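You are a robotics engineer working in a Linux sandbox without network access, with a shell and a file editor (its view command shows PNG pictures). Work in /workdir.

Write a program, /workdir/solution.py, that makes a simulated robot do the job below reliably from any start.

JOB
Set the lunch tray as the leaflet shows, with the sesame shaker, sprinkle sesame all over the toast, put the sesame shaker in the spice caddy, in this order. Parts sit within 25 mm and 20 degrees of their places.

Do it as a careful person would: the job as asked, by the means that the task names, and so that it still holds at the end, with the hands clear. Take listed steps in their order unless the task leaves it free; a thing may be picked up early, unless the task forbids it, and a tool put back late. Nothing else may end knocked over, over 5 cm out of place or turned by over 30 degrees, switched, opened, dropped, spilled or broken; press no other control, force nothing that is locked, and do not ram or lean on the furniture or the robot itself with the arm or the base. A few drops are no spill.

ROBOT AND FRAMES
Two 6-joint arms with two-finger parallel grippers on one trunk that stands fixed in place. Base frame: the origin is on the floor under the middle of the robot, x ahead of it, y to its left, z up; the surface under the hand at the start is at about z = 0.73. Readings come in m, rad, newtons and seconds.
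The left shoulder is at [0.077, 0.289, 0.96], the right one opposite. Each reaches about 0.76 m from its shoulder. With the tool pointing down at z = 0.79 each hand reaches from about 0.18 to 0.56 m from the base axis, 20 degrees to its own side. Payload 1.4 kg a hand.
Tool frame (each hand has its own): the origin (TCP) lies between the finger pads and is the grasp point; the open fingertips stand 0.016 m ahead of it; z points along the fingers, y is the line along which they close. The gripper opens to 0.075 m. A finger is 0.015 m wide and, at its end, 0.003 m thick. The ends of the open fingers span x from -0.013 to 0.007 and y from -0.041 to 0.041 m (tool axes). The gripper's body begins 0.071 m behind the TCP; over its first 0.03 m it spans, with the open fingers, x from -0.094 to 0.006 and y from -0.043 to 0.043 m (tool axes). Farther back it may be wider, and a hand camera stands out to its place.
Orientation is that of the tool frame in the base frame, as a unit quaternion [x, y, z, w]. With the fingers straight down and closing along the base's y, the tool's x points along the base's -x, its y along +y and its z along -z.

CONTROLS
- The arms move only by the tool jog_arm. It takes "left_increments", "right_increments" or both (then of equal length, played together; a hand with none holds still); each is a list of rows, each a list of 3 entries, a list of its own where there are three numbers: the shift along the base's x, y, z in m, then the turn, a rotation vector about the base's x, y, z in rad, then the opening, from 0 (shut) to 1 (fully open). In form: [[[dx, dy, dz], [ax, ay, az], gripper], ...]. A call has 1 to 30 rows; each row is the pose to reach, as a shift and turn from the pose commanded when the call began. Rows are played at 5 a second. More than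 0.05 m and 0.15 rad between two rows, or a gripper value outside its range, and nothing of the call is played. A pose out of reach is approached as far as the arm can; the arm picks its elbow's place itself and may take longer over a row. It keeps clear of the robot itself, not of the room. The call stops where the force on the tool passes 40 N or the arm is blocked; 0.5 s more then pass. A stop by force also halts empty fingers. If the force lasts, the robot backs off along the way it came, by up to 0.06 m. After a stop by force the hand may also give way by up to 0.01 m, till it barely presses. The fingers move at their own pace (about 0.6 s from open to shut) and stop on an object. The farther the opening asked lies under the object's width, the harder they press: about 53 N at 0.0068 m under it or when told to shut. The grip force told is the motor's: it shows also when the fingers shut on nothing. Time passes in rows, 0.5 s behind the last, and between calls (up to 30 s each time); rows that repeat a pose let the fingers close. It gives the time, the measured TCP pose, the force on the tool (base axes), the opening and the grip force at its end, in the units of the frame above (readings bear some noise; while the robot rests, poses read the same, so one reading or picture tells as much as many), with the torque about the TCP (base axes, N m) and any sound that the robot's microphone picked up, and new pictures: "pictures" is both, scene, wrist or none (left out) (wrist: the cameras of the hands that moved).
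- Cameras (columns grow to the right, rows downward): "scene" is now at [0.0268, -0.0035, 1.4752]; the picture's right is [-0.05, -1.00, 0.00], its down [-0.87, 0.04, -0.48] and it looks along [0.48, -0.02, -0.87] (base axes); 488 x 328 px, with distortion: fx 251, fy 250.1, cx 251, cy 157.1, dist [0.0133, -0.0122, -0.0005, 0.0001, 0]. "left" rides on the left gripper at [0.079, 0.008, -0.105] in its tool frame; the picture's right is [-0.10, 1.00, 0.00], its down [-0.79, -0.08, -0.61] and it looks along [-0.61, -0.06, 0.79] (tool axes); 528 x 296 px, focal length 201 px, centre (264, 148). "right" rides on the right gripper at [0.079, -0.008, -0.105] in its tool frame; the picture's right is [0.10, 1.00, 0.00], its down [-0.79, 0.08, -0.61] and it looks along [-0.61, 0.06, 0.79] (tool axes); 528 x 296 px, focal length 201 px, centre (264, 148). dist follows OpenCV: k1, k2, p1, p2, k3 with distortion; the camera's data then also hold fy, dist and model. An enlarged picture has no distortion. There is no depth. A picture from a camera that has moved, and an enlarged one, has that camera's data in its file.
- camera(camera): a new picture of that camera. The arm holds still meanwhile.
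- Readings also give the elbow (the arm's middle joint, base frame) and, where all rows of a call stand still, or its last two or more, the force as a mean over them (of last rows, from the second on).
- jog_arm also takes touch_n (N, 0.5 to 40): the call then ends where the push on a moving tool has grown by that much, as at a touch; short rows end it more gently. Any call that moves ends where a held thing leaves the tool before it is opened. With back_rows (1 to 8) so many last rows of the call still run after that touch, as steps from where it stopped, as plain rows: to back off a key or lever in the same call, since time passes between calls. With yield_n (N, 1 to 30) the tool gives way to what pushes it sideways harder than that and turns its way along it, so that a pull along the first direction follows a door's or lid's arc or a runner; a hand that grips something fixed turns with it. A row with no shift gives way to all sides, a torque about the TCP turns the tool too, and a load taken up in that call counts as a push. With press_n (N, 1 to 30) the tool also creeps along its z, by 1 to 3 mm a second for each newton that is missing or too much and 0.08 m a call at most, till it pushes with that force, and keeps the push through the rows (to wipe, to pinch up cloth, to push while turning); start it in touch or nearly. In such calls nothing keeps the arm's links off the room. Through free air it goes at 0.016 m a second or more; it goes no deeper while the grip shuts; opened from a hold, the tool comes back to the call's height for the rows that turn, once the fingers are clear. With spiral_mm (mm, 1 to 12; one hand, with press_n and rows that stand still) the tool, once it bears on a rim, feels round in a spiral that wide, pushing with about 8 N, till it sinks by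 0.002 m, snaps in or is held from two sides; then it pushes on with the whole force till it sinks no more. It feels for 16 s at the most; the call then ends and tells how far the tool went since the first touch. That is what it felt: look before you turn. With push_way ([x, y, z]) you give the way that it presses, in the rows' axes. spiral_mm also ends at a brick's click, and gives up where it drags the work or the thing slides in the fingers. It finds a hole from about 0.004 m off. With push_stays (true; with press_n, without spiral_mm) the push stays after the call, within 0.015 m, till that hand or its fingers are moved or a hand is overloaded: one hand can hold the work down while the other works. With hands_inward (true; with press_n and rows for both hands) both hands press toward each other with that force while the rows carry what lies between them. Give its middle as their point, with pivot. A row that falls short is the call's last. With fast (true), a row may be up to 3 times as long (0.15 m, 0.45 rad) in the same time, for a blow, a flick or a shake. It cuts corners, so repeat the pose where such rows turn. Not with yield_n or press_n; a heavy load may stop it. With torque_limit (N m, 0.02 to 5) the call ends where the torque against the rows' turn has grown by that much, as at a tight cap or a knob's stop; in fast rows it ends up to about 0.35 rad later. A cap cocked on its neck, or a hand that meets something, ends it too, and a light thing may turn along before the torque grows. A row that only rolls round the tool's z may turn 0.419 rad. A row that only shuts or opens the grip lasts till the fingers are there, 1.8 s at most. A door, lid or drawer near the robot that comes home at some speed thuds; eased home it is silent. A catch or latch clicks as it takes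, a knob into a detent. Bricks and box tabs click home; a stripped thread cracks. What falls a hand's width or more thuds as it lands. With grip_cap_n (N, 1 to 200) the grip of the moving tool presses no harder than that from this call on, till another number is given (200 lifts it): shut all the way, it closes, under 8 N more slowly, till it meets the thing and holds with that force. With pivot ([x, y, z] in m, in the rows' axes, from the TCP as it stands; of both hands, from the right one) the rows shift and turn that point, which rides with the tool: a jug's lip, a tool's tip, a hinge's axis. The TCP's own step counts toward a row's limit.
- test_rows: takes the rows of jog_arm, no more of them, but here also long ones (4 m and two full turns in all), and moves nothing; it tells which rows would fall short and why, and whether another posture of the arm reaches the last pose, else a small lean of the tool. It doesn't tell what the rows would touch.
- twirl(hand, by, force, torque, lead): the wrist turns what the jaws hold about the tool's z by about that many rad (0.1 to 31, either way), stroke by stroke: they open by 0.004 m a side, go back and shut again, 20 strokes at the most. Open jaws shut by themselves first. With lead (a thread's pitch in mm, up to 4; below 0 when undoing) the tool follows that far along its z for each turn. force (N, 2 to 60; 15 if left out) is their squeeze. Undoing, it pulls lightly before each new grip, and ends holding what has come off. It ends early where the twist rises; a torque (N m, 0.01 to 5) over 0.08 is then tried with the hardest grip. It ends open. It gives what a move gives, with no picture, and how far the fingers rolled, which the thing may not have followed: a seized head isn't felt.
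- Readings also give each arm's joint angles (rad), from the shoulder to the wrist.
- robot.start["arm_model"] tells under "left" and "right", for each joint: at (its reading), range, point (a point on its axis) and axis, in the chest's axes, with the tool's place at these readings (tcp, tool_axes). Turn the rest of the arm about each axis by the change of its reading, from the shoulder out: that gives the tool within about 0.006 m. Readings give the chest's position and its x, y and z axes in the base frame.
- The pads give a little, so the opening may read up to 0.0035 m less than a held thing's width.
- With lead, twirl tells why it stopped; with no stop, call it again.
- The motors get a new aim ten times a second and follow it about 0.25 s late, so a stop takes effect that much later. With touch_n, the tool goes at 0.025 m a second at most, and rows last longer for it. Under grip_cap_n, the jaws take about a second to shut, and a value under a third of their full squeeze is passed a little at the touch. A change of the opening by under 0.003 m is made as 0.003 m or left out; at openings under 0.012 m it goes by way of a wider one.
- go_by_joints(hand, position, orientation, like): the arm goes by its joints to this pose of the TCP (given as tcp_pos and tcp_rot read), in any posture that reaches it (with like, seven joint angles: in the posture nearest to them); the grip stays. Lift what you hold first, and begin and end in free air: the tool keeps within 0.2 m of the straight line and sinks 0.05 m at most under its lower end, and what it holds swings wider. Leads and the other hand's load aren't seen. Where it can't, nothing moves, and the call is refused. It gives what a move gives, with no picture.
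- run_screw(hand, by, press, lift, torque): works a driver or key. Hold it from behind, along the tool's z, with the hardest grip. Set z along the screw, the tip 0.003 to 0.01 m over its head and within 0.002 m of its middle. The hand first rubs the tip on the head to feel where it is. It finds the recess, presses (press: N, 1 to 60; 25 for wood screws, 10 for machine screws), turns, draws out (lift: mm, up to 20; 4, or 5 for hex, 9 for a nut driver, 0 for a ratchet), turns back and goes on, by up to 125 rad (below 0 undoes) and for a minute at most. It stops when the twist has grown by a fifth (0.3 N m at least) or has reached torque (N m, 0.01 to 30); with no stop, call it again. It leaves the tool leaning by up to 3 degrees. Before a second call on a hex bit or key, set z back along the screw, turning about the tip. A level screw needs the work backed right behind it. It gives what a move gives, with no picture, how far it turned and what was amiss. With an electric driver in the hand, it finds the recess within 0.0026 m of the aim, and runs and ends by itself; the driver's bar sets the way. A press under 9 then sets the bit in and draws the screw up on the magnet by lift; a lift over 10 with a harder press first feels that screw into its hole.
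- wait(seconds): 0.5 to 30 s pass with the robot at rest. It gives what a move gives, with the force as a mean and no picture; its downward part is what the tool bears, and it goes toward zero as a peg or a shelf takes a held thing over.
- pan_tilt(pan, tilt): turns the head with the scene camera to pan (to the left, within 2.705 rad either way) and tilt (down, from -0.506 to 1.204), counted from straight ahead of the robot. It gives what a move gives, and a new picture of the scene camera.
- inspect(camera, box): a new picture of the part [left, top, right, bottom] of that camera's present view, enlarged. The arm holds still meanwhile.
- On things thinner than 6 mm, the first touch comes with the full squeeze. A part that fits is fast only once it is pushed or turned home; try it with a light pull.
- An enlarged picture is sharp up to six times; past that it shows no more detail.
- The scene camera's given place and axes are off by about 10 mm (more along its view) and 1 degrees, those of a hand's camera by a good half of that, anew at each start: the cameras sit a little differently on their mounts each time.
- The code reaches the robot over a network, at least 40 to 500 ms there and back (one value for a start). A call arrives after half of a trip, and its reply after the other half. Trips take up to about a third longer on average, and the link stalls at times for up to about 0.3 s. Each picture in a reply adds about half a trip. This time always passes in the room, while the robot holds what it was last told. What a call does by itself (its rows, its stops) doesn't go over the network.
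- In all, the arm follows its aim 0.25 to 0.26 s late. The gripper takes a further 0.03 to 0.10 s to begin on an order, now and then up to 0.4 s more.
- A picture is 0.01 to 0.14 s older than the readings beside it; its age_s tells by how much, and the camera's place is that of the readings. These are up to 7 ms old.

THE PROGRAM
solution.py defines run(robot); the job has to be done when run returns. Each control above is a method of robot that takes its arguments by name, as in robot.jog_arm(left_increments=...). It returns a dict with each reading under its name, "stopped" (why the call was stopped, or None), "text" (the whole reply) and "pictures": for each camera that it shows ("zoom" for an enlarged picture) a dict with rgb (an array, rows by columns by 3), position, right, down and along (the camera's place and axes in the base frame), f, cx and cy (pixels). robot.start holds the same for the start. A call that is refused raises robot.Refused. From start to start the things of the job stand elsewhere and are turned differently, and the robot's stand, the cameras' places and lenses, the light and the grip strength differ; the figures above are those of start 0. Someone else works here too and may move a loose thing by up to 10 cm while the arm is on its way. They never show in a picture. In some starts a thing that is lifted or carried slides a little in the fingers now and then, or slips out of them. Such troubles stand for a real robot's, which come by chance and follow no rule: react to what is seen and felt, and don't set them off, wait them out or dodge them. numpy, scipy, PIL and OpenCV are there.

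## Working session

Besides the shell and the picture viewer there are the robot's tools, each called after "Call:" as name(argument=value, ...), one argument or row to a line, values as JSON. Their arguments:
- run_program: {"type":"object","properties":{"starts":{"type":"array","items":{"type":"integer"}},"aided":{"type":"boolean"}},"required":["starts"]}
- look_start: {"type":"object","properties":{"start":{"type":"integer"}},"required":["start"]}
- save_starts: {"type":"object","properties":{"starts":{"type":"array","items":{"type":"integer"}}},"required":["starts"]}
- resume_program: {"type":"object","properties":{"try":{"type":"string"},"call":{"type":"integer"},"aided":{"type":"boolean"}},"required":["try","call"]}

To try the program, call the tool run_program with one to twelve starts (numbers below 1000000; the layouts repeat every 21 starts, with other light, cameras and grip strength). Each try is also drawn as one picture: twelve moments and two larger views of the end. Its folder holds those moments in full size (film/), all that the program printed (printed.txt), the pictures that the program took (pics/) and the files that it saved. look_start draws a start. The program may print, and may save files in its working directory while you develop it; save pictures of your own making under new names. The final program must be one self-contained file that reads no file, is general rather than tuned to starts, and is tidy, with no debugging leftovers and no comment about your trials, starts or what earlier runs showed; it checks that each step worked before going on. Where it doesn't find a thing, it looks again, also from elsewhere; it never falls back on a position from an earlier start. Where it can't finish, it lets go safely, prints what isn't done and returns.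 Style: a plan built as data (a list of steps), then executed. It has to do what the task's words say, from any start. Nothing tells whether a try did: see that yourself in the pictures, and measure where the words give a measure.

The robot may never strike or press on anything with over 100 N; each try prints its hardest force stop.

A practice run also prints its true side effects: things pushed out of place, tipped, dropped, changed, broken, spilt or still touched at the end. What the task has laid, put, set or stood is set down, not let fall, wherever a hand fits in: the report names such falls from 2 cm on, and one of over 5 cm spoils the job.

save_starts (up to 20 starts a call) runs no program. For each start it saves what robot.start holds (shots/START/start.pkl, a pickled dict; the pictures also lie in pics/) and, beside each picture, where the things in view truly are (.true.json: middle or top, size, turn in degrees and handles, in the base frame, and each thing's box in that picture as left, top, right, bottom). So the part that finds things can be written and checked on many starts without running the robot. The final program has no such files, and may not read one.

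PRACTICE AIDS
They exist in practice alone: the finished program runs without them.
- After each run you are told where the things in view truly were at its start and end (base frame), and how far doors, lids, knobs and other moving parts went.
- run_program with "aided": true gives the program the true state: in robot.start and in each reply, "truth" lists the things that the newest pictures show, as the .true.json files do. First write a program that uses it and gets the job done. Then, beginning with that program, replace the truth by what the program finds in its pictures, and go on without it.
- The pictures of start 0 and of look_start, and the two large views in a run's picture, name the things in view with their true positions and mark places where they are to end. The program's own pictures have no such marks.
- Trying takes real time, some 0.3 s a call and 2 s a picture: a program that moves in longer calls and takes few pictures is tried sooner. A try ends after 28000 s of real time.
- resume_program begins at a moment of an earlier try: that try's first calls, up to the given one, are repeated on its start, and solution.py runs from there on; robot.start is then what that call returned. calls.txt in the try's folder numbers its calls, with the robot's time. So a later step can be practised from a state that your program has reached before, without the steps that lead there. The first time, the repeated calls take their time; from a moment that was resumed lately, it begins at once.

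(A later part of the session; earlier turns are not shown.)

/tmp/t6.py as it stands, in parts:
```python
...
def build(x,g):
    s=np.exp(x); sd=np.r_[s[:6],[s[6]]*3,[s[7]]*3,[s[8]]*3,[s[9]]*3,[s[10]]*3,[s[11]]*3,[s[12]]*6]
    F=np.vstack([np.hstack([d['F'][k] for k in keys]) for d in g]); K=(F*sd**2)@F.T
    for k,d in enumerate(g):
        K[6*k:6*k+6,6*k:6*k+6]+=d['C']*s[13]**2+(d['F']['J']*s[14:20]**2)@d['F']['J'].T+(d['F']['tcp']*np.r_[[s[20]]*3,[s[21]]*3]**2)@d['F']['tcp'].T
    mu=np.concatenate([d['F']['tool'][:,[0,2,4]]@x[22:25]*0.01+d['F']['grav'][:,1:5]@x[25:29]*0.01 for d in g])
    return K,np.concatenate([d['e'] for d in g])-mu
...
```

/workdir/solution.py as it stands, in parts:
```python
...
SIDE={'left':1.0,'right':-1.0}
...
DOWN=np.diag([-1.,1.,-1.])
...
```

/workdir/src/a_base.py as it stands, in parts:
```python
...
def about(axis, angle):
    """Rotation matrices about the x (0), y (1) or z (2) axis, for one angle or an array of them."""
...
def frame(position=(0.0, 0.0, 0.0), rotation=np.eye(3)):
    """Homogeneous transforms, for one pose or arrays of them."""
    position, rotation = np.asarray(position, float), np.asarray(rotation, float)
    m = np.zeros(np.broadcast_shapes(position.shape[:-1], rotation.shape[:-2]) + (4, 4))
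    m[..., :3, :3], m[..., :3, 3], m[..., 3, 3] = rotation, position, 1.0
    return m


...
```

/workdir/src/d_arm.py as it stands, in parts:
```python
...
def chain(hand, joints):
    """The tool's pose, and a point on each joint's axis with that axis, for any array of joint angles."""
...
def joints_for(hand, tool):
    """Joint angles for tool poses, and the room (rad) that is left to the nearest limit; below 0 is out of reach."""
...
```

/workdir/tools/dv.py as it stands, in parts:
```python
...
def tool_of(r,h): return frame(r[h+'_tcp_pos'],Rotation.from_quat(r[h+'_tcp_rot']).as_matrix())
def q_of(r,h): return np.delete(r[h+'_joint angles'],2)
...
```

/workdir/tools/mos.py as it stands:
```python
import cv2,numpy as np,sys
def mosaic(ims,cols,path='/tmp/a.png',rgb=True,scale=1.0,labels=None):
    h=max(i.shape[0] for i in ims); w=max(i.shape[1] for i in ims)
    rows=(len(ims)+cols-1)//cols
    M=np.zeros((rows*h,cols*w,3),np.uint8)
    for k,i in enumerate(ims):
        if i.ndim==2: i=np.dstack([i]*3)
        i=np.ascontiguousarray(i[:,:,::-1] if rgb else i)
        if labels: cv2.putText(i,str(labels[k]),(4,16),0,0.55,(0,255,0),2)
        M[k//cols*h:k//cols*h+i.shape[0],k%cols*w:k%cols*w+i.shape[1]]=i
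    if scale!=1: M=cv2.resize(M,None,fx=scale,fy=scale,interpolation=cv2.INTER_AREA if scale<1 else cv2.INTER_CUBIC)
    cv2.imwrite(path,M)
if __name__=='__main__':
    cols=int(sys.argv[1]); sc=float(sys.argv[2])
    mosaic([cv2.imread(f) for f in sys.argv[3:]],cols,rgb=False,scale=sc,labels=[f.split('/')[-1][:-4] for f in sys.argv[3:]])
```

View /tmp/a.png

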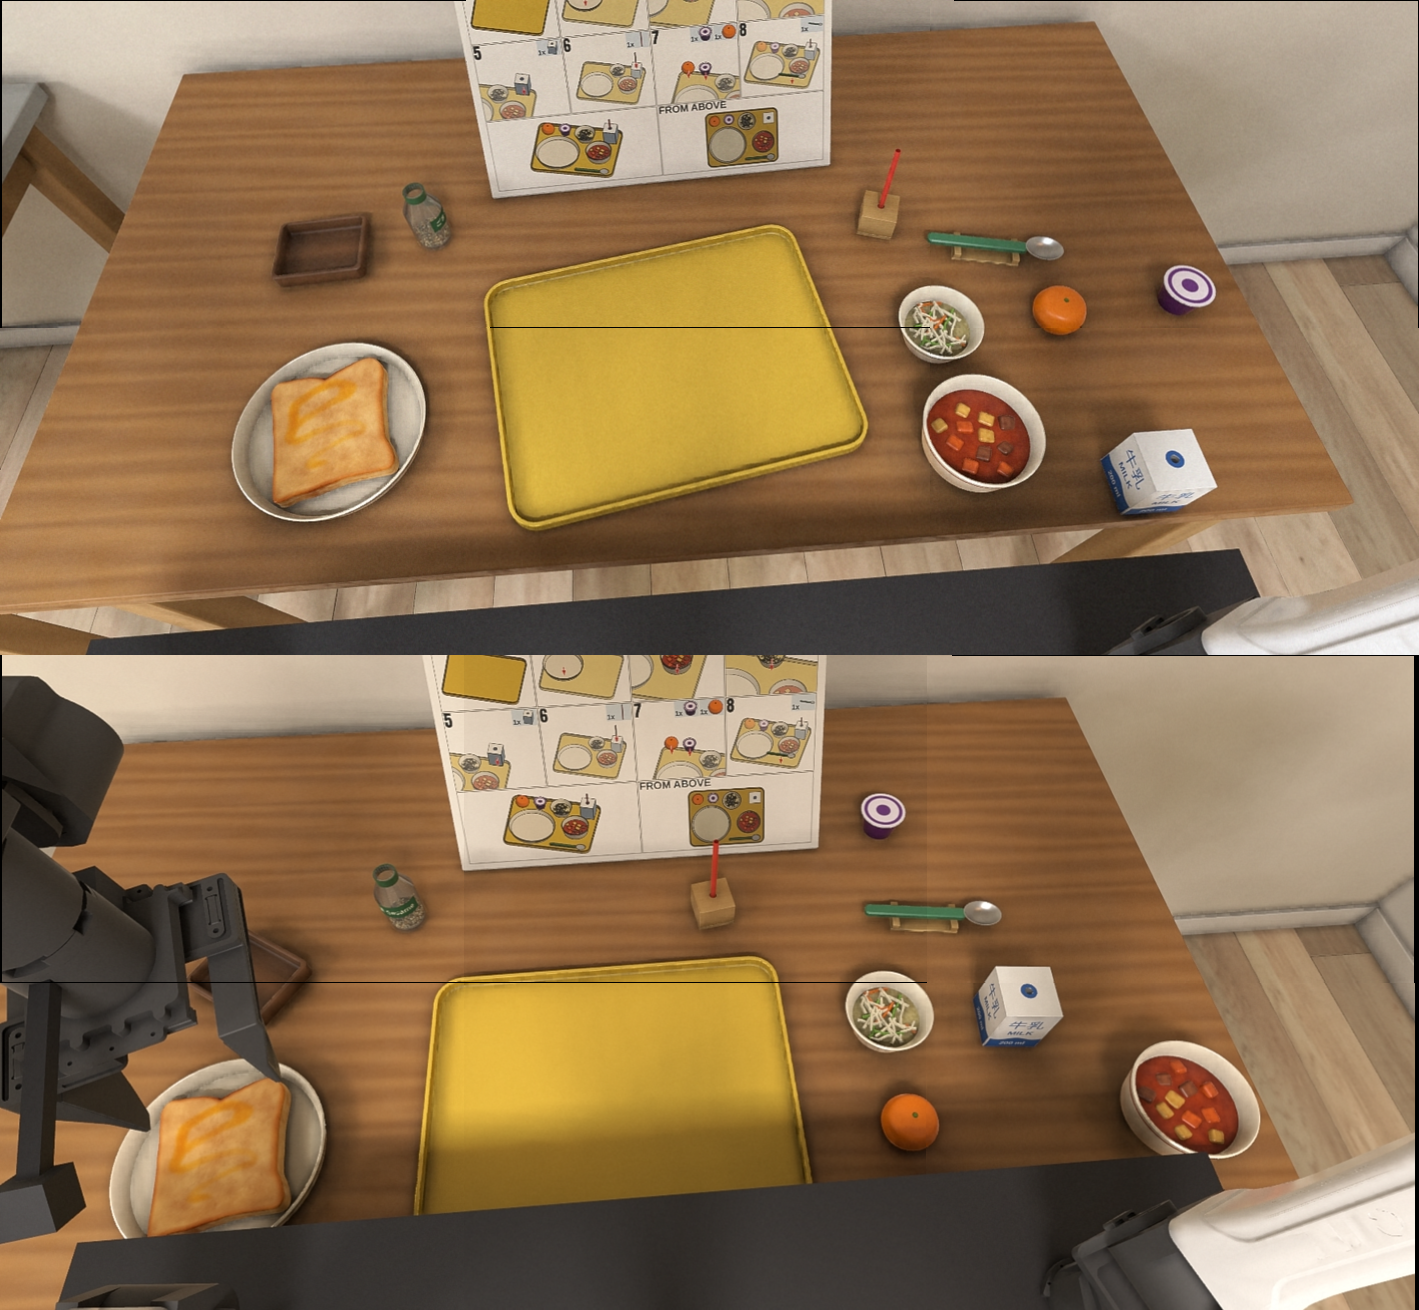

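View /workdir/runs/006_start0/film.png

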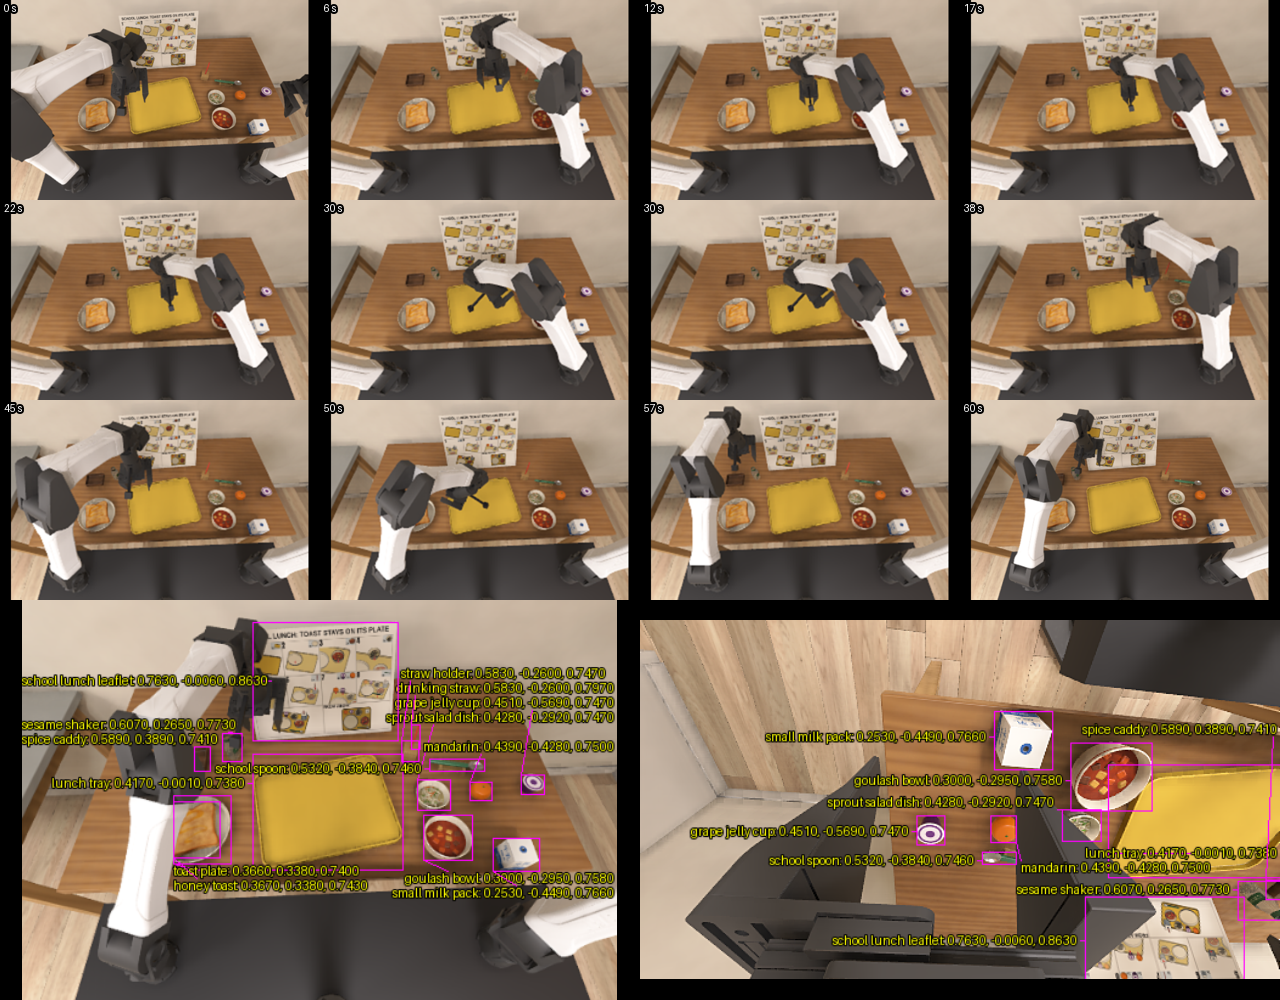

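```bash
cd /workdir && cat > tools/build.sh <<'EOF'
#!/bin/bash
# usage: build.sh [extra dev file ...]  -> solution.py
cd /workdir; cat src/*.py "$@" > solution.py; python3 -m py_compile solution.py && wc -l solution.py
EOF
chmod +x tools/build.sh
cat > dev/fric.py <<'EOF'

import pickle
def run(robot):
    r=robot.start; log=[]; pics=[]
    tool=lambda r,h: frame(r[h+'_tcp_pos'],Rotation.from_quat(r[h+'_tcp_rot']).as_matrix())
    cmd={h:frame(r[h+'_tcp_pos'],DOWN) for h in SIDE}
    def go(h,T,tag,hold=0,**kw):
        g=gap(cmd[h],T); n=int(max(1,np.ceil(np.linalg.norm(g[:3])/0.04),np.ceil(np.linalg.norm(g[3:])/0.12)))
        rows=[[list(g[:3]*(i+1)/n),list(g[3:]*(i+1)/n),1.0] for i in range(n)]
        r=robot.jog_arm(**{h+'_increments':rows+rows[-1:]*hold},**kw); cmd[h]=T
        log.append((h,tag,T,{k:v for k,v in r.items() if k not in('pictures','truth')}))
        if r['stopped']: print(tag,r['stopped'])
        return r
    rng=np.random.default_rng(int(r['left_tcp_pos'][0]*1e4))
    for h in SIDE:
        s=SIDE[h]
        base=frame([0.40,s*0.25,0.97],DOWN); go(h,base,'base')
        q0=joints_for(h,base)[0]
        for k in range(14):
            q=q0+rng.uniform(-1,1,6)*[0.25,0.12,0.12,0.3,0.3,0.6]; go(h,chain(h,q)[0],'big')
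        go(h,chain(h,q)[0],'same'); go(h,chain(h,q)[0],'same',hold=5)
        d=np.array([0.004,0.004,0.004,0.015,0.015,0.015]); q=q0-12*d; go(h,chain(h,q)[0],'big')
        for sg in [1]*10+[-1]*10:
            q=q+sg*d; go(h,chain(h,q)[0],'step')
        go(h,frame([0.36,s*0.40,1.0],DOWN),'big')
        r=go(h,frame([0.30,s*0.58,0.93],about(2,s*1.5)@about(1,-0.1)@DOWN),'big',pictures='wrist'); pics.append((h,r))
        r=go(h,frame([0.25,s*0.62,0.90],about(2,s*2.0)@about(1,0.3)@DOWN),'big',pictures='wrist'); pics.append((h,r))
        go(h,frame([0.36,s*0.40,1.0],DOWN),'big')
        go(h,frame([0.30,s*0.12,0.95],about(2,s*-1.57)@DOWN),'big')
        for x in (0.22,0.20,0.18,0.16,0.14,0.12):
            out=[]
            for z in (0.87,0.84,0.81,0.78,0.75):
                t=robot.test_rows(**{h+'_increments':[[[x-0.30,0,0],[0,0,0],1.0],[[x-0.30,0,z-0.95],[0,0,0],1.0]]}); out.append(t['text'].replace('\n',' ')[:150])
            log.append((h,'test',x,out))
        go(h,frame([0.36,s*0.40,1.0],DOWN),'big')
    pickle.dump((log,pics),open('fric.pkl','wb'))
EOF
tools/build.sh dev/fric.py
```

```text
561 solution.py
```

Call:
run_program(
  starts=[5,1],
  aided=true,
)

```text
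start 5: the program ran to its end; ended at 143 s after 148 calls; force stops 0; side effects: none; picture: runs/008_start5/film.png
truly, at the start (base frame, m): lunch tray middle [0.289, 0.044, 0.738], turned -89.0 degrees; toast plate middle [0.257, 0.406, 0.74], turned -82.0 degrees; goulash bowl middle [0.229, -0.494, 0.758], turned 50.0 degrees; sprout salad dish middle [0.348, -0.239, 0.747], turned -93.0 degrees; small milk pack middle [0.34, -0.366, 0.766], turned -95.0 degrees; mandarin middle [0.237, -0.237, 0.75], turned 108.0 degrees; grape jelly cup middle [0.607, -0.288, 0.747], turned -149.0 degrees; school spoon middle [0.47, -0.318, 0.746], turned -97.0 degrees; drinking straw middle [0.5, -0.074, 0.797], turned -80.0 degrees; sesame shaker middle [0.518, 0.268, 0.773], turned -99.0 degrees; honey toast middle [0.257, 0.405, 0.743]; caddy top [0.448, 0.423, 0.735], turned -123.0 degrees; spoon rest middle [0.471, -0.311, 0.736], turned -97.0 degrees; straw holder middle [0.499, -0.074, 0.747], turned -80.0 degrees
truly, at the end (base frame, m): lunch tray middle [0.289, 0.044, 0.738], turned -89.0 degrees; toast plate middle [0.257, 0.406, 0.74], turned -82.0 degrees; goulash bowl middle [0.229, -0.494, 0.758], turned 50.0 degrees; sprout salad dish middle [0.348, -0.239, 0.747], turned -93.0 degrees; small milk pack middle [0.34, -0.366, 0.766], turned -95.0 degrees; mandarin middle [0.237, -0.237, 0.75], turned 108.0 degrees; grape jelly cup middle [0.607, -0.288, 0.747], turned -149.0 degrees; school spoon middle [0.47, -0.318, 0.746], turned -97.0 degrees; drinking straw middle [0.5, -0.074, 0.797], turned -80.0 degrees; sesame shaker middle [0.518, 0.268, 0.773], turned -99.0 degrees; honey toast middle [0.257, 0.405, 0.743]; caddy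 top [0.448, 0.423, 0.735], turned -123.0 degrees; spoon rest middle [0.471, -0.311, 0.736], turned -97.0 degrees; spice caddy middle [0.448, 0.423, 0.741], turned -123.0 degrees; straw holder middle [0.499, -0.074, 0.747], turned -80.0 degrees

start 1: the program ran to its end; ended at 135 s after 148 calls; force stops 0; side effects: none; picture: runs/008_start1/film.png
truly, at the start (base frame, m): lunch tray middle [0.356, 0.016, 0.738], turned 91.0 degrees; toast plate middle [0.295, 0.332, 0.74], turned -84.0 degrees; goulash bowl middle [0.277, -0.272, 0.758], turned 10.0 degrees; sprout salad dish middle [0.424, -0.232, 0.747], turned -94.0 degrees; small milk pack middle [0.283, -0.538, 0.766], turned -42.0 degrees; mandarin middle [0.266, -0.457, 0.75], turned 178.0 degrees; grape jelly cup middle [0.625, -0.389, 0.747], turned 27.0 degrees; school spoon middle [0.463, -0.371, 0.746], turned -95.0 degrees; drinking straw middle [0.603, -0.226, 0.797], turned -68.0 degrees; sesame shaker middle [0.517, 0.245, 0.773], turned -145.0 degrees; honey toast middle [0.296, 0.332, 0.743]; caddy top [0.478, 0.384, 0.735], turned -67.0 degrees; spice caddy middle [0.478, 0.384, 0.741], turned -67.0 degrees; spoon rest middle [0.463, -0.364, 0.736], turned -95.0 degrees; school lunch leaflet middle [0.71, 0.065, 0.863], turned -81.0 degrees; straw holder middle [0.603, -0.226, 0.747], turned -68.0 degrees
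truly, at the end (base frame, m): lunch tray middle [0.356, 0.016, 0.738], turned 91.0 degrees; toast plate middle [0.295, 0.332, 0.74], turned -84.0 degrees; goulash bowl middle [0.277, -0.272, 0.758], turned 10.0 degrees; sprout salad dish middle [0.424, -0.232, 0.747], turned -94.0 degrees; small milk pack middle [0.283, -0.538, 0.766], turned -42.0 degrees; mandarin middle [0.266, -0.457, 0.75], turned 178.0 degrees; grape jelly cup middle [0.625, -0.389, 0.747], turned 27.0 degrees; school spoon middle [0.463, -0.371, 0.746], turned -95.0 degrees; drinking straw middle [0.603, -0.226, 0.797], turned -68.0 degrees; sesame shaker middle [0.517, 0.245, 0.773], turned -145.0 degrees; honey toast middle [0.296, 0.332, 0.743]; caddy top [0.478, 0.384, 0.735], turned -67.0 degrees; spice caddy middle [0.478, 0.384, 0.741], turned -67.0 degrees; spoon rest middle [0.463, -0.364, 0.736], turned -95.0 degrees; straw holder middle [0.603, -0.226, 0.747], turned -68.0 degrees
```

```bash
cd /workdir && cat > /tmp/f1.py <<'EOF'
exec(open('/workdir/tools/dv.py').read())
np.set_printoptions(precision=0,suppress=True)
log,pics=pickle.load(open('runs/008_start5/fric.pkl','rb'))
h='right'; prev=None
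for hh,tag,T,r in log:
    if hh!=h: continue
    if tag=='test':
        if T in(0.2,0.12): print(T,r[0],r[-1])
        continue
    qc=joints_for(h,T)[0]; q=joints_for(h,tool_of(r,h))[0]
    if prev is not None: print(tag,'dcmd',(qc-prev)*1000,'lag',(qc-q)*1000,'F',np.array(r[h+'_force']))
    prev=qc
print((q-q_of(log[-8][3],h))*1000)
mosaic([r['pictures'][h]['rgb'] for h,r in pics],2)
EOF
python3 /tmp/f1.py
```

```text
big dcmd [-143.   21.    2.  109. -197.  423.] lag [ -1. -14.  12.  -2. -16.  12.] F [ 4. -0.  2.]
big dcmd [  84.   74.   76.  123.  225. -344.] lag [  73.   49.   80.   89.  198. -285.] F [ 0. -1.  1.]
big dcmd [182. -99. -40. -50. -31. -21.] lag [  98.   16.   66.   96.  196. -268.] F [0. 0. 0.]
big dcmd [  75.  -90.  -52. -271. -256.  416.] lag [  49.   97. -164.  307.  103. -338.] F [3. 1. 2.]
big dcmd [-127.  181.  -34. -149.  237. -941.] lag [ 105. -178.  330.  -92.  324. -266.] F [-5.  0. -3.]
big dcmd [-256.    6.   66.  131.  308.  333.] lag [  68.    4.  102.   61.  275. -215.] F [ 4. -0.  1.]
big dcmd [  19. -167.   -4.  260. -203.  300.] lag [  46.   75.   -7.  169.  175. -257.] F [ 2. -0.  1.]
big dcmd [ 395.  161.   21. -154. -326. -336.] lag [ 111.  -30.   75.   71.  227. -289.] F [-4. -0. -1.]
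big dcmd [-374. -130.   83.  -98.  469.  110.] lag [  74.   19.   63.   90.  264. -227.] F [ 2. -1.  1.]
big dcmd [ 300.  130. -172. -114. -369. -172.] lag [ 106.  -85.  137.   51.  267. -277.] F [-4.  0. -2.]
big dcmd [-76. -11. 141. 294. 332. 158.] lag [  93.  -18.  156.   50.  250. -206.] F [ 4. -1.  1.]
big dcmd [ -34.  -73. -103.  218. -283.  330.] lag [  66.   66.    9.  167.  137. -278.] F [3. 0. 2.]
big dcmd [ 196.   44.   12. -319.  254. -362.] lag [ 121.  -37.  154.   38.  267. -221.] F [-4. -2. -2.]
big dcmd [ -17.   12.   26.  288. -414.  -18.] lag [ 116.  -36.  158.  116.   97. -256.] F [0. 0. 1.]
same dcmd [0. 0. 0. 0. 0. 0.] lag [ 115.  -35.  155.  116.  104. -258.] F [-0. -0.  0.]
same dcmd [0. 0. 0. 0. 0. 0.] lag [ 115.  -34.  154.  117.  104. -258.] F [ 0. -1.  1.]
big dcmd [-274. -106.  -70. -447.   73.  -58.] lag [  74.  -48.   13.  238.  176. -305.] F [4. 0. 2.]
step dcmd [ 4.  4.  4. 15. 15. 15.] lag [  74.  -38.    5.  279.  186. -293.] F [ 3. -0.  1.]
step dcmd [ 4.  4.  4. 15. 15. 15.] lag [  76.  -32.    3.  282.  184. -287.] F [4. 1. 2.]
step dcmd [ 4.  4.  4. 15. 15. 15.] lag [  76.  -25.   -1.  283.  184. -280.] F [ 2. -1.  0.]
step dcmd [ 4.  4.  4. 15. 15. 15.] lag [  74.  -20.    5.  274.  173. -275.] F [ 5. -1.  2.]
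step dcmd [ 4.  4.  4. 15. 15. 15.] lag [  74.  -13.    1.  273.  173. -272.] F [ 0. -0. -0.]
step dcmd [ 4.  4.  4. 15. 15. 15.] lag [  70.   -9.   11.  262.  161. -270.] F [ 0. -0.  0.]
step dcmd [ 4.  4.  4. 15. 15. 15.] lag [  72.   -6.   10.  262.  161. -267.] F [-1. -1. -2.]
step dcmd [ 4.  4.  4. 15. 15. 15.] lag [  71.    1.   11.  258.  155. -262.] F [ 3. -1.  0.]
step dcmd [ 4.  4.  4. 15. 15. 15.] lag [  68.    4.   10.  258.  147. -255.] F [ 2. -1.  0.]
step dcmd [ 4.  4.  4. 15. 15. 15.] lag [  66.    7.   15.  251.  139. -256.] F [-1.  0. -2.]
step dcmd [ -4.  -4.  -4. -15. -15. -15.] lag [  68.    3.   19.  234.  128. -273.] F [-3.  1. -1.]
step dcmd [ -4.  -4.  -4. -15. -15. -15.] lag [  69.   -2.   15.  234.  128. -284.] F [4. 0. 2.]
step dcmd [ -4.  -4.  -4. -15. -15. -15.] lag [  68.   -5.   15.  232.  133. -287.] F [-3.  1. -1.]
step dcmd [ -4.  -4.  -4. -15. -15. -15.] lag [  71.  -11.   15.  234.  141. -290.] F [-3. -1.  0.]
step dcmd [ -4.  -4.  -4. -15. -15. -15.] lag [  71.  -12.    1.  249.  147. -299.] F [ 0. -0. -0.]
step dcmd [ -4.  -4.  -4. -15. -15. -15.] lag [  71.  -18.    6.  247.  150. -300.] F [-1.  1. -1.]
step dcmd [ -4.  -4.  -4. -15. -15. -15.] lag [  73.  -21.   -0.  255.  159. -302.] F [-2.  1. -1.]
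step dcmd [ -4.  -4.  -4. -15. -15. -15.] lag [  71.  -28.   12.  250.  158. -306.] F [-1.  1. -1.]
step dcmd [ -4.  -4.  -4. -15. -15. -15.] lag [  74.  -33.    7.  257.  164. -309.] F [2. 1. 0.]
step dcmd [ -4.  -4.  -4. -15. -15. -15.] lag [  76.  -38.    7.  258.  171. -312.] F [1. 1. 1.]
big dcmd [-364.  -64.   86.  254.  180. -232.] lag [  45.  -49.  119.  151.  231. -300.] F [-2.  0. -1.]
big dcmd [-621.  106.  117. -305.   56.  877.] lag [-146.  182. -217.  308.  -66. -397.] F [1. 0. 1.]
big dcmd [-306.  289. -237.  245. -268.  173.] lag [-180.  274. -316.  355. -111. -524.] F [0. 0. 1.]
big dcmd [  927.  -395.   120.    60.   211. -1050.] lag [  45.  -50.  126.  139.  206. -309.] F [-4.  1. -2.]
big dcmd [1034. -120.  353. -233.    0. -536.] lag [ 240. -239.  374. -120.  288.  -90.] F [-3. -2. -2.]
0.2 every row is in reach every row is in reach
0.12 every row is in reach right hand would fall short: row 2 (row 2: the arm would meet the robot's body; short by 0.109 m and 0.0 rad; no clear posture reaches the last pose f
big dcmd [-1034.   120.  -353.   233.     0.   536.] lag [  42.  -47.  116.  142.  221. -264.] F [-3.  2. -2.]
[-836.  -72.  -95.  -28.   67.  711.]
```

```bash
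cd /workdir && cat > /tmp/f1.py <<'EOF'
exec(open('/workdir/tools/dv.py').read())
np.set_printoptions(precision=0,suppress=True)
for st,h in ((5,'right'),(5,'left'),(1,'left')):
  log,pics=pickle.load(open(f'runs/008_start{st}/fric.pkl','rb')); k=0
  for hh,tag,T,r in log:
    if hh!=h: continue
    if tag=='test':
        if st==5: print(T,[ (x.split('short by')[1][:8] if 'short by' in x else 'ok') for x in r])
        continue
    k+=1
    if k<9: print(tag,gap(tool_of(r,h),T)*1000,r['clock'],[l for l in r['text'].split('\n') if not l.startswith(('left_','right_','clock','chest','head','left joints','right joints'))])
EOF
python3 /tmp/f1.py
```

```text
base [ -2.  -1.   0.  -4.   6. -12.] 71.7 []
big [ -2.   3.   3.  15.  -2. -15.] 73.6 []
big [ -44.  -24.  -20. -112.  192.  403.] 74.7 ['right hand out of reach, approached as far as the arm can: row 2 (row 2: joint 4 at its end (1 is at the shoulder); short by 0.012 m and 0.105 rad)']
big [ -40.  -21.  -16. -187.  114.  388.] 75.9 []
big [ -37.  -18.  -14. -229.   69.  323.] 77.6 []
big [ -44.  -25.  -20. -371.  -44.  287.] 79.9 []
big [ -42.  -25.  -16. -272.  221.  258.] 81.8 []
big [ -42.  -22.  -19. -167.  245.  299.] 83.1 []
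0.22 ['ok', 'ok', 'ok', 'ok', 'ok']
0.2 ['ok', 'ok', 'ok', 'ok', 'ok']
0.18 ['ok', 'ok', 'ok', 'ok', 'ok']
0.16 ['ok', 'ok', 'ok', 'ok', 'ok']
0.14 ['ok', ' 0.015 m', ' 0.019 m', ' 0.058 m', ' 0.077 m']
0.12 ['ok', ' 0.018 m', ' 0.049 m', ' 0.078 m', ' 0.109 m']
base [ -0.  -1.  -0.  -6.   6. -12.] 1.8 []
big [ -22.  -14.   -1.   57.  118. -176.] 3.3 ['left hand out of reach, approached as far as the arm can: row 4 (row 4: joint 4 at its end (1 is at the shoulder); short by 0.012 m and 0.087 rad)']
big [ -22.  -17.   -2.   65.  134. -160.] 5.1 []
big [ -45. -129.  -20. -185.  161.  743.] 6.2 ['left hand out of reach, approached as far as the arm can: row 2 (row 2: joint 4 at its end (1 is at the shoulder); short by 0.014 m and 0.122 rad)']
big [ -39. -127.  -16. -298.  325.  585.] 8.7 []
big [ -50. -127.  -21. -297.  342.  657.] 10.4 []
big [ -44. -119.  -16.    3.  175.  718.] 12.1 []
big [ -48. -125.  -18. -279.   85.  742.] 14.2 []
0.22 [' 0.071 m', ' 0.071 m', ' 0.071 m', ' 0.071 m', ' 0.071 m']
0.2 [' 0.089 m', ' 0.089 m', ' 0.089 m', ' 0.089 m', ' 0.089 m']
0.18 [' 0.111 m', ' 0.111 m', ' 0.111 m', ' 0.111 m', ' 0.111 m']
0.16 [' 0.129 m', ' 0.129 m', ' 0.129 m', ' 0.129 m', ' 0.129 m']
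0.14 [' 0.151 m', ' 0.151 m', ' 0.151 m', ' 0.151 m', ' 0.151 m']
0.12 [' 0.17 m ', ' 0.17 m ', ' 0.17 m ', ' 0.17 m ', ' 0.17 m ']
base [ -1.   2.  -1.   8.  16. -10.] 1.6 []
big [ -27.   34.   16.  133.   99. -138.] 3.0 ['left hand out of reach, approached as far as the arm can: row 4 (row 4: joint 4 at its end (1 is at the shoulder); short by 0.022 m and 0.105 rad)']
big [ -24.   28.   17.   24.  140. -112.] 5.2 []
big [ -23.   31.   16.  158.   58. -121.] 7.4 []
big [ -25.   27.   14.  155.   23. -120.] 8.6 []
big [-24.  29.  18. 117. 112. -61.] 10.6 []
big [ -29.   32.   15.  166.   59. -143.] 12.7 []
big [ -32.   25.   21.  133.   38. -128.] 13.9 []
```

```bash
cd /workdir && python3 - <<'EOF'
s=open('dev/fric.py').read()
s=s.replace("base=frame([0.40,s*0.25,0.97],DOWN)","base=frame([0.42,s*0.25,0.92],about(1,-0.3)@DOWN)")
s=s.replace("q=q0+rng.uniform(-1,1,6)*[0.25,0.12,0.12,0.3,0.3,0.6]; go(h,chain(h,q)[0],'big')",
"""while True:
                q=q0+rng.uniform(-1,1,6)*[0.25,0.15,0.15,0.3,0.3,0.6]; T=chain(h,q)[0]
                if joints_for(h,T)[1]>0.15 and T[2,3]>0.9 and T[0,3]<0.5: break
            go(h,T,'big')""")
s=s.replace("if r['stopped']: print","if r['stopped'] or 'reach' in r['text']: print")
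s=s.replace("[0.36,s*0.40,1.0]","[0.36,s*0.40,0.95]").replace("[0.30,s*0.12,0.95]","[0.30,s*0.2,0.95]")
s=s.replace("(0.22,0.20,0.18,0.16,0.14,0.12)","(0.21,0.20,0.19,0.18,0.17,0.16,0.14)").replace("(0.87,0.84,0.81,0.78,0.75)","(0.89,0.87,0.85,0.83,0.81,0.78,0.75)")
open('dev/fric.py','w').write(s)
EOF
tools/build.sh dev/fric.py
```

```text
564 solution.py
```

Call:
run_program(
  starts=[0],
  aided=true,
)

```text
start 0: the program ran to its end; ended at 188 s after 186 calls; force stops 0; side effects: none; picture: runs/009_start0/film.png
truly, at the start (base frame, m): lunch tray middle [0.417, -0.001, 0.738], turned -80.0 degrees; toast plate middle [0.366, 0.338, 0.74], turned -78.0 degrees; goulash bowl middle [0.3, -0.295, 0.758], turned -89.0 degrees; sprout salad dish middle [0.428, -0.292, 0.747], turned -99.0 degrees; small milk pack middle [0.253, -0.449, 0.766], turned -90.0 degrees; mandarin middle [0.439, -0.428, 0.75], turned 102.0 degrees; grape jelly cup middle [0.451, -0.569, 0.747], turned -43.0 degrees; school spoon middle [0.532, -0.384, 0.746], turned -102.0 degrees; drinking straw middle [0.583, -0.26, 0.797], turned -108.0 degrees; sesame shaker middle [0.607, 0.265, 0.773], turned 20.0 degrees; honey toast middle [0.367, 0.338, 0.743]; caddy top [0.589, 0.389, 0.735], turned -86.0 degrees; spoon rest middle [0.533, -0.377, 0.736], turned -102.0 degrees
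truly, at the end (base frame, m): lunch tray middle [0.417, -0.001, 0.738], turned -80.0 degrees; toast plate middle [0.366, 0.338, 0.74], turned -78.0 degrees; goulash bowl middle [0.3, -0.295, 0.758], turned -89.0 degrees; sprout salad dish middle [0.428, -0.292, 0.747], turned -99.0 degrees; small milk pack middle [0.253, -0.449, 0.766], turned -90.0 degrees; mandarin middle [0.439, -0.428, 0.75], turned 102.0 degrees; grape jelly cup middle [0.451, -0.569, 0.747], turned -43.0 degrees; school spoon middle [0.532, -0.384, 0.746], turned -102.0 degrees; drinking straw middle [0.583, -0.26, 0.797], turned -108.0 degrees; sesame shaker middle [0.607, 0.265, 0.773], turned 20.0 degrees; honey toast middle [0.367, 0.338, 0.743]; caddy top [0.589, 0.389, 0.735], turned -86.0 degrees; spoon rest middle [0.533, -0.377, 0.736], turned -102.0 degrees; spice caddy middle [0.589, 0.389, 0.741], turned -86.0 degrees; straw holder middle [0.583, -0.26, 0.747], turned -108.0 degrees
```

```bash
cd /workdir && cat > /tmp/f1.py <<'EOF'
exec(open('/workdir/tools/dv.py').read())
np.set_printoptions(precision=0,suppress=True)
log,pics=pickle.load(open('runs/009_start0/fric.pkl','rb'))
h='right'; prev=None
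for hh,tag,T,r in log:
    if hh!=h: continue
    if tag=='test':
        print(T,[ (x.split('short by')[1][:8] if 'short by' in x else 'ok') for x in r])
        continue
    qc=joints_for(h,T)[0]; q=joints_for(h,tool_of(r,h))[0]
    if prev is not None: print(tag,'d',(qc-prev)*1000,'lag',(qc-q)*1000)
    prev=qc; last=(q,q_of(r,h))
print((last[0]-last[1])*1000)
mosaic([r['pictures'][h]['rgb'] for h,r in pics],2)
EOF
python3 /tmp/f1.py; cat runs/009_start0/printed.txt
```

```text
big d [-108.   37.  -48. -117. -101.   83.] lag [ -2.  -1.   5. -29. -24.  13.]
big d [ 289.  -74.  172. -126.  341.  513.] lag [  6. -11.  12. -30.  37.  32.]
big d [-255.   -5.  -17.  -42. -314. -743.] lag [ -4.  -2.   8.  -9. -30. -44.]
big d [ 154.  -96.   28.  201. -214.  527.] lag [ -0. -17.  20.  -6. -19.  21.]
big d [ -55.   15. -218.  169.   44. -902.] lag [ -6. -10.   9.   0.  -5. -41.]
big d [   1.   -6.    0.  151.  279. 1104.] lag [-1. -6.  6.  5. 12. 19.]
big d [ 186.   86.  -18. -437.    5. -854.] lag [ -2.  -2.  12. -30. -20. -41.]
big d [-144.   27.  -16.  367. -168.    2.] lag [ -3.  -7.  13.  11. -24. -17.]
big d [ 130.  -21.   51. -107.  -34.  681.] lag [  0. -13.  11. -23. -11.  25.]
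big d [-134.   99.  -76.    3.  154.  167.] lag [ 1. -7. 15. -9. 16. 13.]
big d [-125.   80.   51. -229.    8.    4.] lag [  2.  -6.  18. -47.   9.   1.]
big d [  223.  -130.   160.   393.   113. -1037.] lag [ -3. -12.   8.   1.   9. -33.]
big d [-294.  -56.   63. -396. -165.  108.] lag [ -3. -10.  10. -34. -24.   5.]
big d [ 335.  -46. -103.  -99.  103.  814.] lag [ -0.  -6.   8. -28.  17.  30.]
same d [0. 0. 0. 0. 0. 0.] lag [ -1.  -5.   6. -21.   7.  -4.]
same d [0. 0. 0. 0. 0. 0.] lag [ -1.  -5.   7. -21.   7.  -4.]
big d [-252.   40.  -78.   89. -231. -647.] lag [ -4.   0.   4.   8. -28. -48.]
step d [ 4.  4.  4. 15. 15. 15.] lag [-4. -1. 11.  1. -8. -6.]
step d [ 4.  4.  4. 15. 15. 15.] lag [-1. -1.  9.  4.  3.  1.]
step d [ 4.  4.  4. 15. 15. 15.] lag [ 1. -4. 11.  1.  5. -2.]
step d [ 4.  4.  4. 15. 15. 15.] lag [ 1. -3.  9. -0.  8.  5.]
step d [ 4.  4.  4. 15. 15. 15.] lag [-4. -0.  4. 10. -0. -3.]
step d [ 4.  4.  4. 15. 15. 15.] lag [-4. -3.  6.  4.  1.  0.]
step d [ 4.  4.  4. 15. 15. 15.] lag [-5. -8. 14. -4. -1. -3.]
step d [ 4.  4.  4. 15. 15. 15.] lag [-4. -5. 13. -2.  4.  1.]
step d [ 4.  4.  4. 15. 15. 15.] lag [-3. -4. 10.  3. -1. -2.]
step d [ 4.  4.  4. 15. 15. 15.] lag [-2. -7. 13. -2.  4. -2.]
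step d [ -4.  -4.  -4. -15. -15. -15.] lag [ -4. -10.  12. -16. -12. -18.]
step d [ -4.  -4.  -4. -15. -15. -15.] lag [ -4. -13.   9. -21. -15. -20.]
step d [ -4.  -4.  -4. -15. -15. -15.] lag [ -4. -10.   4. -16. -19. -21.]
step d [ -4.  -4.  -4. -15. -15. -15.] lag [ -3. -12.   8. -19. -17. -18.]
step d [ -4.  -4.  -4. -15. -15. -15.] lag [ -3. -11.   1. -14. -16. -19.]
step d [ -4.  -4.  -4. -15. -15. -15.] lag [ -2. -13.   6. -21. -15. -16.]
step d [ -4.  -4.  -4. -15. -15. -15.] lag [ -2. -13.  13. -27. -19. -20.]
step d [ -4.  -4.  -4. -15. -15. -15.] lag [ -3. -11.   7. -22. -20. -18.]
step d [ -4.  -4.  -4. -15. -15. -15.] lag [ -2. -11.   8. -26. -17. -16.]
step d [ -4.  -4.  -4. -15. -15. -15.] lag [ -3.  -6.   3. -20. -17. -20.]
big d [-376.  122. -160.  611.  139. -237.] lag [ -3.   4.  -4.  19.   7. -21.]
big d [-621.  111.  -89. -105.   56.  877.] lag [  1.  -3.   5. -18.   8.  13.]
big d [-306.  289. -237.  245. -268.  173.] lag [ -3.  -2.   7.   6. -20.   5.]
big d [  927.  -400.   326.  -140.   211. -1050.] lag [ -4. -13.   7. -13.   3. -30.]
big d [ 823. -297.  355.  -58.    0. -747.] lag [ -6.  -6.   2.  -2.   1. -31.]
0.21 ['ok', 'ok', 'ok', ' 0.015 m', ' 0.037 m', ' 0.065 m', ' 0.096 m']
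0.2 ['ok', ' 0.008 m', ' 0.028 m', ' 0.048 m', ' 0.067 m', ' 0.097 m', ' 0.128 m']
0.19 ['ok', ' 0.008 m', ' 0.029 m', ' 0.048 m', ' 0.067 m', ' 0.098 m', ' 0.129 m']
0.18 ['ok', ' 0.008 m', ' 0.029 m', ' 0.048 m', ' 0.067 m', ' 0.098 m', ' 0.129 m']
0.17 ['ok', ' 0.008 m', ' 0.029 m', ' 0.048 m', ' 0.067 m', ' 0.098 m', ' 0.129 m']
0.16 ['ok', ' 0.008 m', ' 0.029 m', ' 0.048 m', ' 0.067 m', ' 0.098 m', ' 0.129 m']
0.14 ['ok', ' 0.007 m', ' 0.028 m', ' 0.047 m', ' 0.069 m', ' 0.098 m', ' 0.128 m']
big d [-823.  297. -355.   58.    0.  747.] lag [ -2.   5.  -8.   9. -15.  12.]
[ 0. -0. -0.  1. -1. -2.]
```

```bash
cd /workdir && cat > /tmp/f1.py <<'EOF'
exec(open('/workdir/tools/dv.py').read())
np.set_printoptions(precision=1,suppress=True)
log,pics=pickle.load(open('runs/009_start0/fric.pkl','rb'))
h='left'; prev=None
for hh,tag,T,r in log:
    if hh!=h or tag=='test': continue
    if tag!='big': print(tag,'d',gap(prev,T)[:3]*1000 if prev is not None else '','lag',gap(tool_of(r,h),T)*1000,(joints_for(h,T)[0]-joints_for(h,tool_of(r,h))[0])*1000)
    prev=T
EOF
python3 /tmp/f1.py
```

```text
base d  lag [  5.2  -0.4  -1.2  -9.8 -17.1 -15.6] [ -4.7   3.8   2.  -24.9 -12.7 -17.5]
same d [0. 0. 0.] lag [-1.5  1.3 -0.7  6.5 18.6  2.8] [ -0.7  11.9 -12.   18.8   6.9   0.6]
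same d [0. 0. 0.] lag [-1.4  1.3 -0.6  6.5 18.6  2.8] [ -0.7  12.2 -12.9  19.3   6.9   0.6]
step d [-4.4  0.6 -4.5] lag [-0.4 -0.8  0.3 -6.7 13.5 10. ] [ -0.    8.2 -14.8  17.9  -1.5  12.8]
step d [-4.4  0.6 -4.4] lag [-2.5  0.2 -2.2 -2.6 22.9 20.5] [ 0.4  8.3 -8.5 20.4  6.5 20.6]
step d [-4.5  0.7 -4.2] lag [-3.5  1.1 -3.5  1.5 29.1 16.3] [-0.8 11.1 -8.7 25.2  6.3 14.3]
step d [-4.5  0.7 -4.1] lag [-3.9  1.2 -3.1  2.9 33.3 15.4] [ -0.8  13.4 -14.1  33.    6.3  13.3]
step d [-4.6  0.7 -4. ] lag [-3.5  0.6 -3.   3.  31.3 20.4] [  1.4  13.3 -13.3  30.1   9.5  19.7]
step d [-4.6  0.8 -3.8] lag [-3.8  0.6 -3.1  4.8 29.3 21.5] [ 2.  11.5 -9.5 26.6 11.4 20.6]
step d [-4.7  0.8 -3.7] lag [-3.4  1.5 -2.8  0.1 28.6 16.6] [ -3.2  11.9 -10.3  26.3   2.4  13.7]
step d [-4.7  0.9 -3.5] lag [-2.9  0.8 -2.   2.4 24.  19.3] [ -0.   10.3 -10.   23.4   7.   18. ]
step d [-4.7  0.9 -3.4] lag [-3.3  1.1 -2.1  4.  25.4 19.3] [-0.3 10.4 -9.6 24.8  7.7 17.4]
step d [-4.7  1.  -3.3] lag [-3.5  1.  -2.   0.4 28.1 16.1] [ -2.4  12.2 -12.   27.8   1.6  13.9]
step d [ 4.7 -1.   3.3] lag [ 1.4 -1.3  1.4 -8.3  4.5 -4.9] [ -1.3   7.7 -15.9  11.5 -10.4  -2.6]
step d [ 4.7 -0.9  3.4] lag [ 3.8 -1.2  3.3 -7.8 -9.2 -6.2] [ -1.4   3.8 -16.    2.1  -8.9  -4.6]
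step d [ 4.7 -0.9  3.5] lag [  4.   -0.8   3.4 -14.3 -10.9  -9.5] [ -5.8   2.5 -14.   -0.9 -17.9  -9. ]
step d [ 4.7 -0.8  3.7] lag [  3.9  -1.6   3.4  -7.7 -10.7  -4.3] [ -0.4   3.6 -15.2   0.2  -7.8  -1.5]
step d [ 4.6 -0.8  3.8] lag [  4.2  -1.2   3.3 -11.3  -6.2  -5.7] [ -3.3   8.1 -21.    5.7 -13.4  -3.5]
step d [ 4.6 -0.7  4. ] lag [ 3.1 -2.2  2.7 -6.8 -8.6 -5.4] [  1.8   3.5 -12.2  -0.6  -6.8  -0.5]
step d [ 4.5 -0.7  4.1] lag [  3.3  -1.5   3.4  -8.4  -7.4 -11.1] [ -1.6   5.3 -17.2   4.4 -12.8  -7.5]
step d [ 4.5 -0.7  4.2] lag [ 3.5 -0.8  4.1 -9.5 -7.5 -8.5] [ -3.9   5.1 -19.6   6.6 -13.7  -6.4]
step d [ 4.4 -0.6  4.4] lag [  3.5  -1.6   3.7 -10.  -12.4  -7.8] [ -1.6   1.9 -11.9  -2.9 -12.4  -3.5]
step d [ 4.4 -0.6  4.5] lag [  4.   -0.7   4.4  -6.6 -13.6 -10.6] [ -2.9   2.8 -15.5  -0.4 -11.7  -8.6]
```

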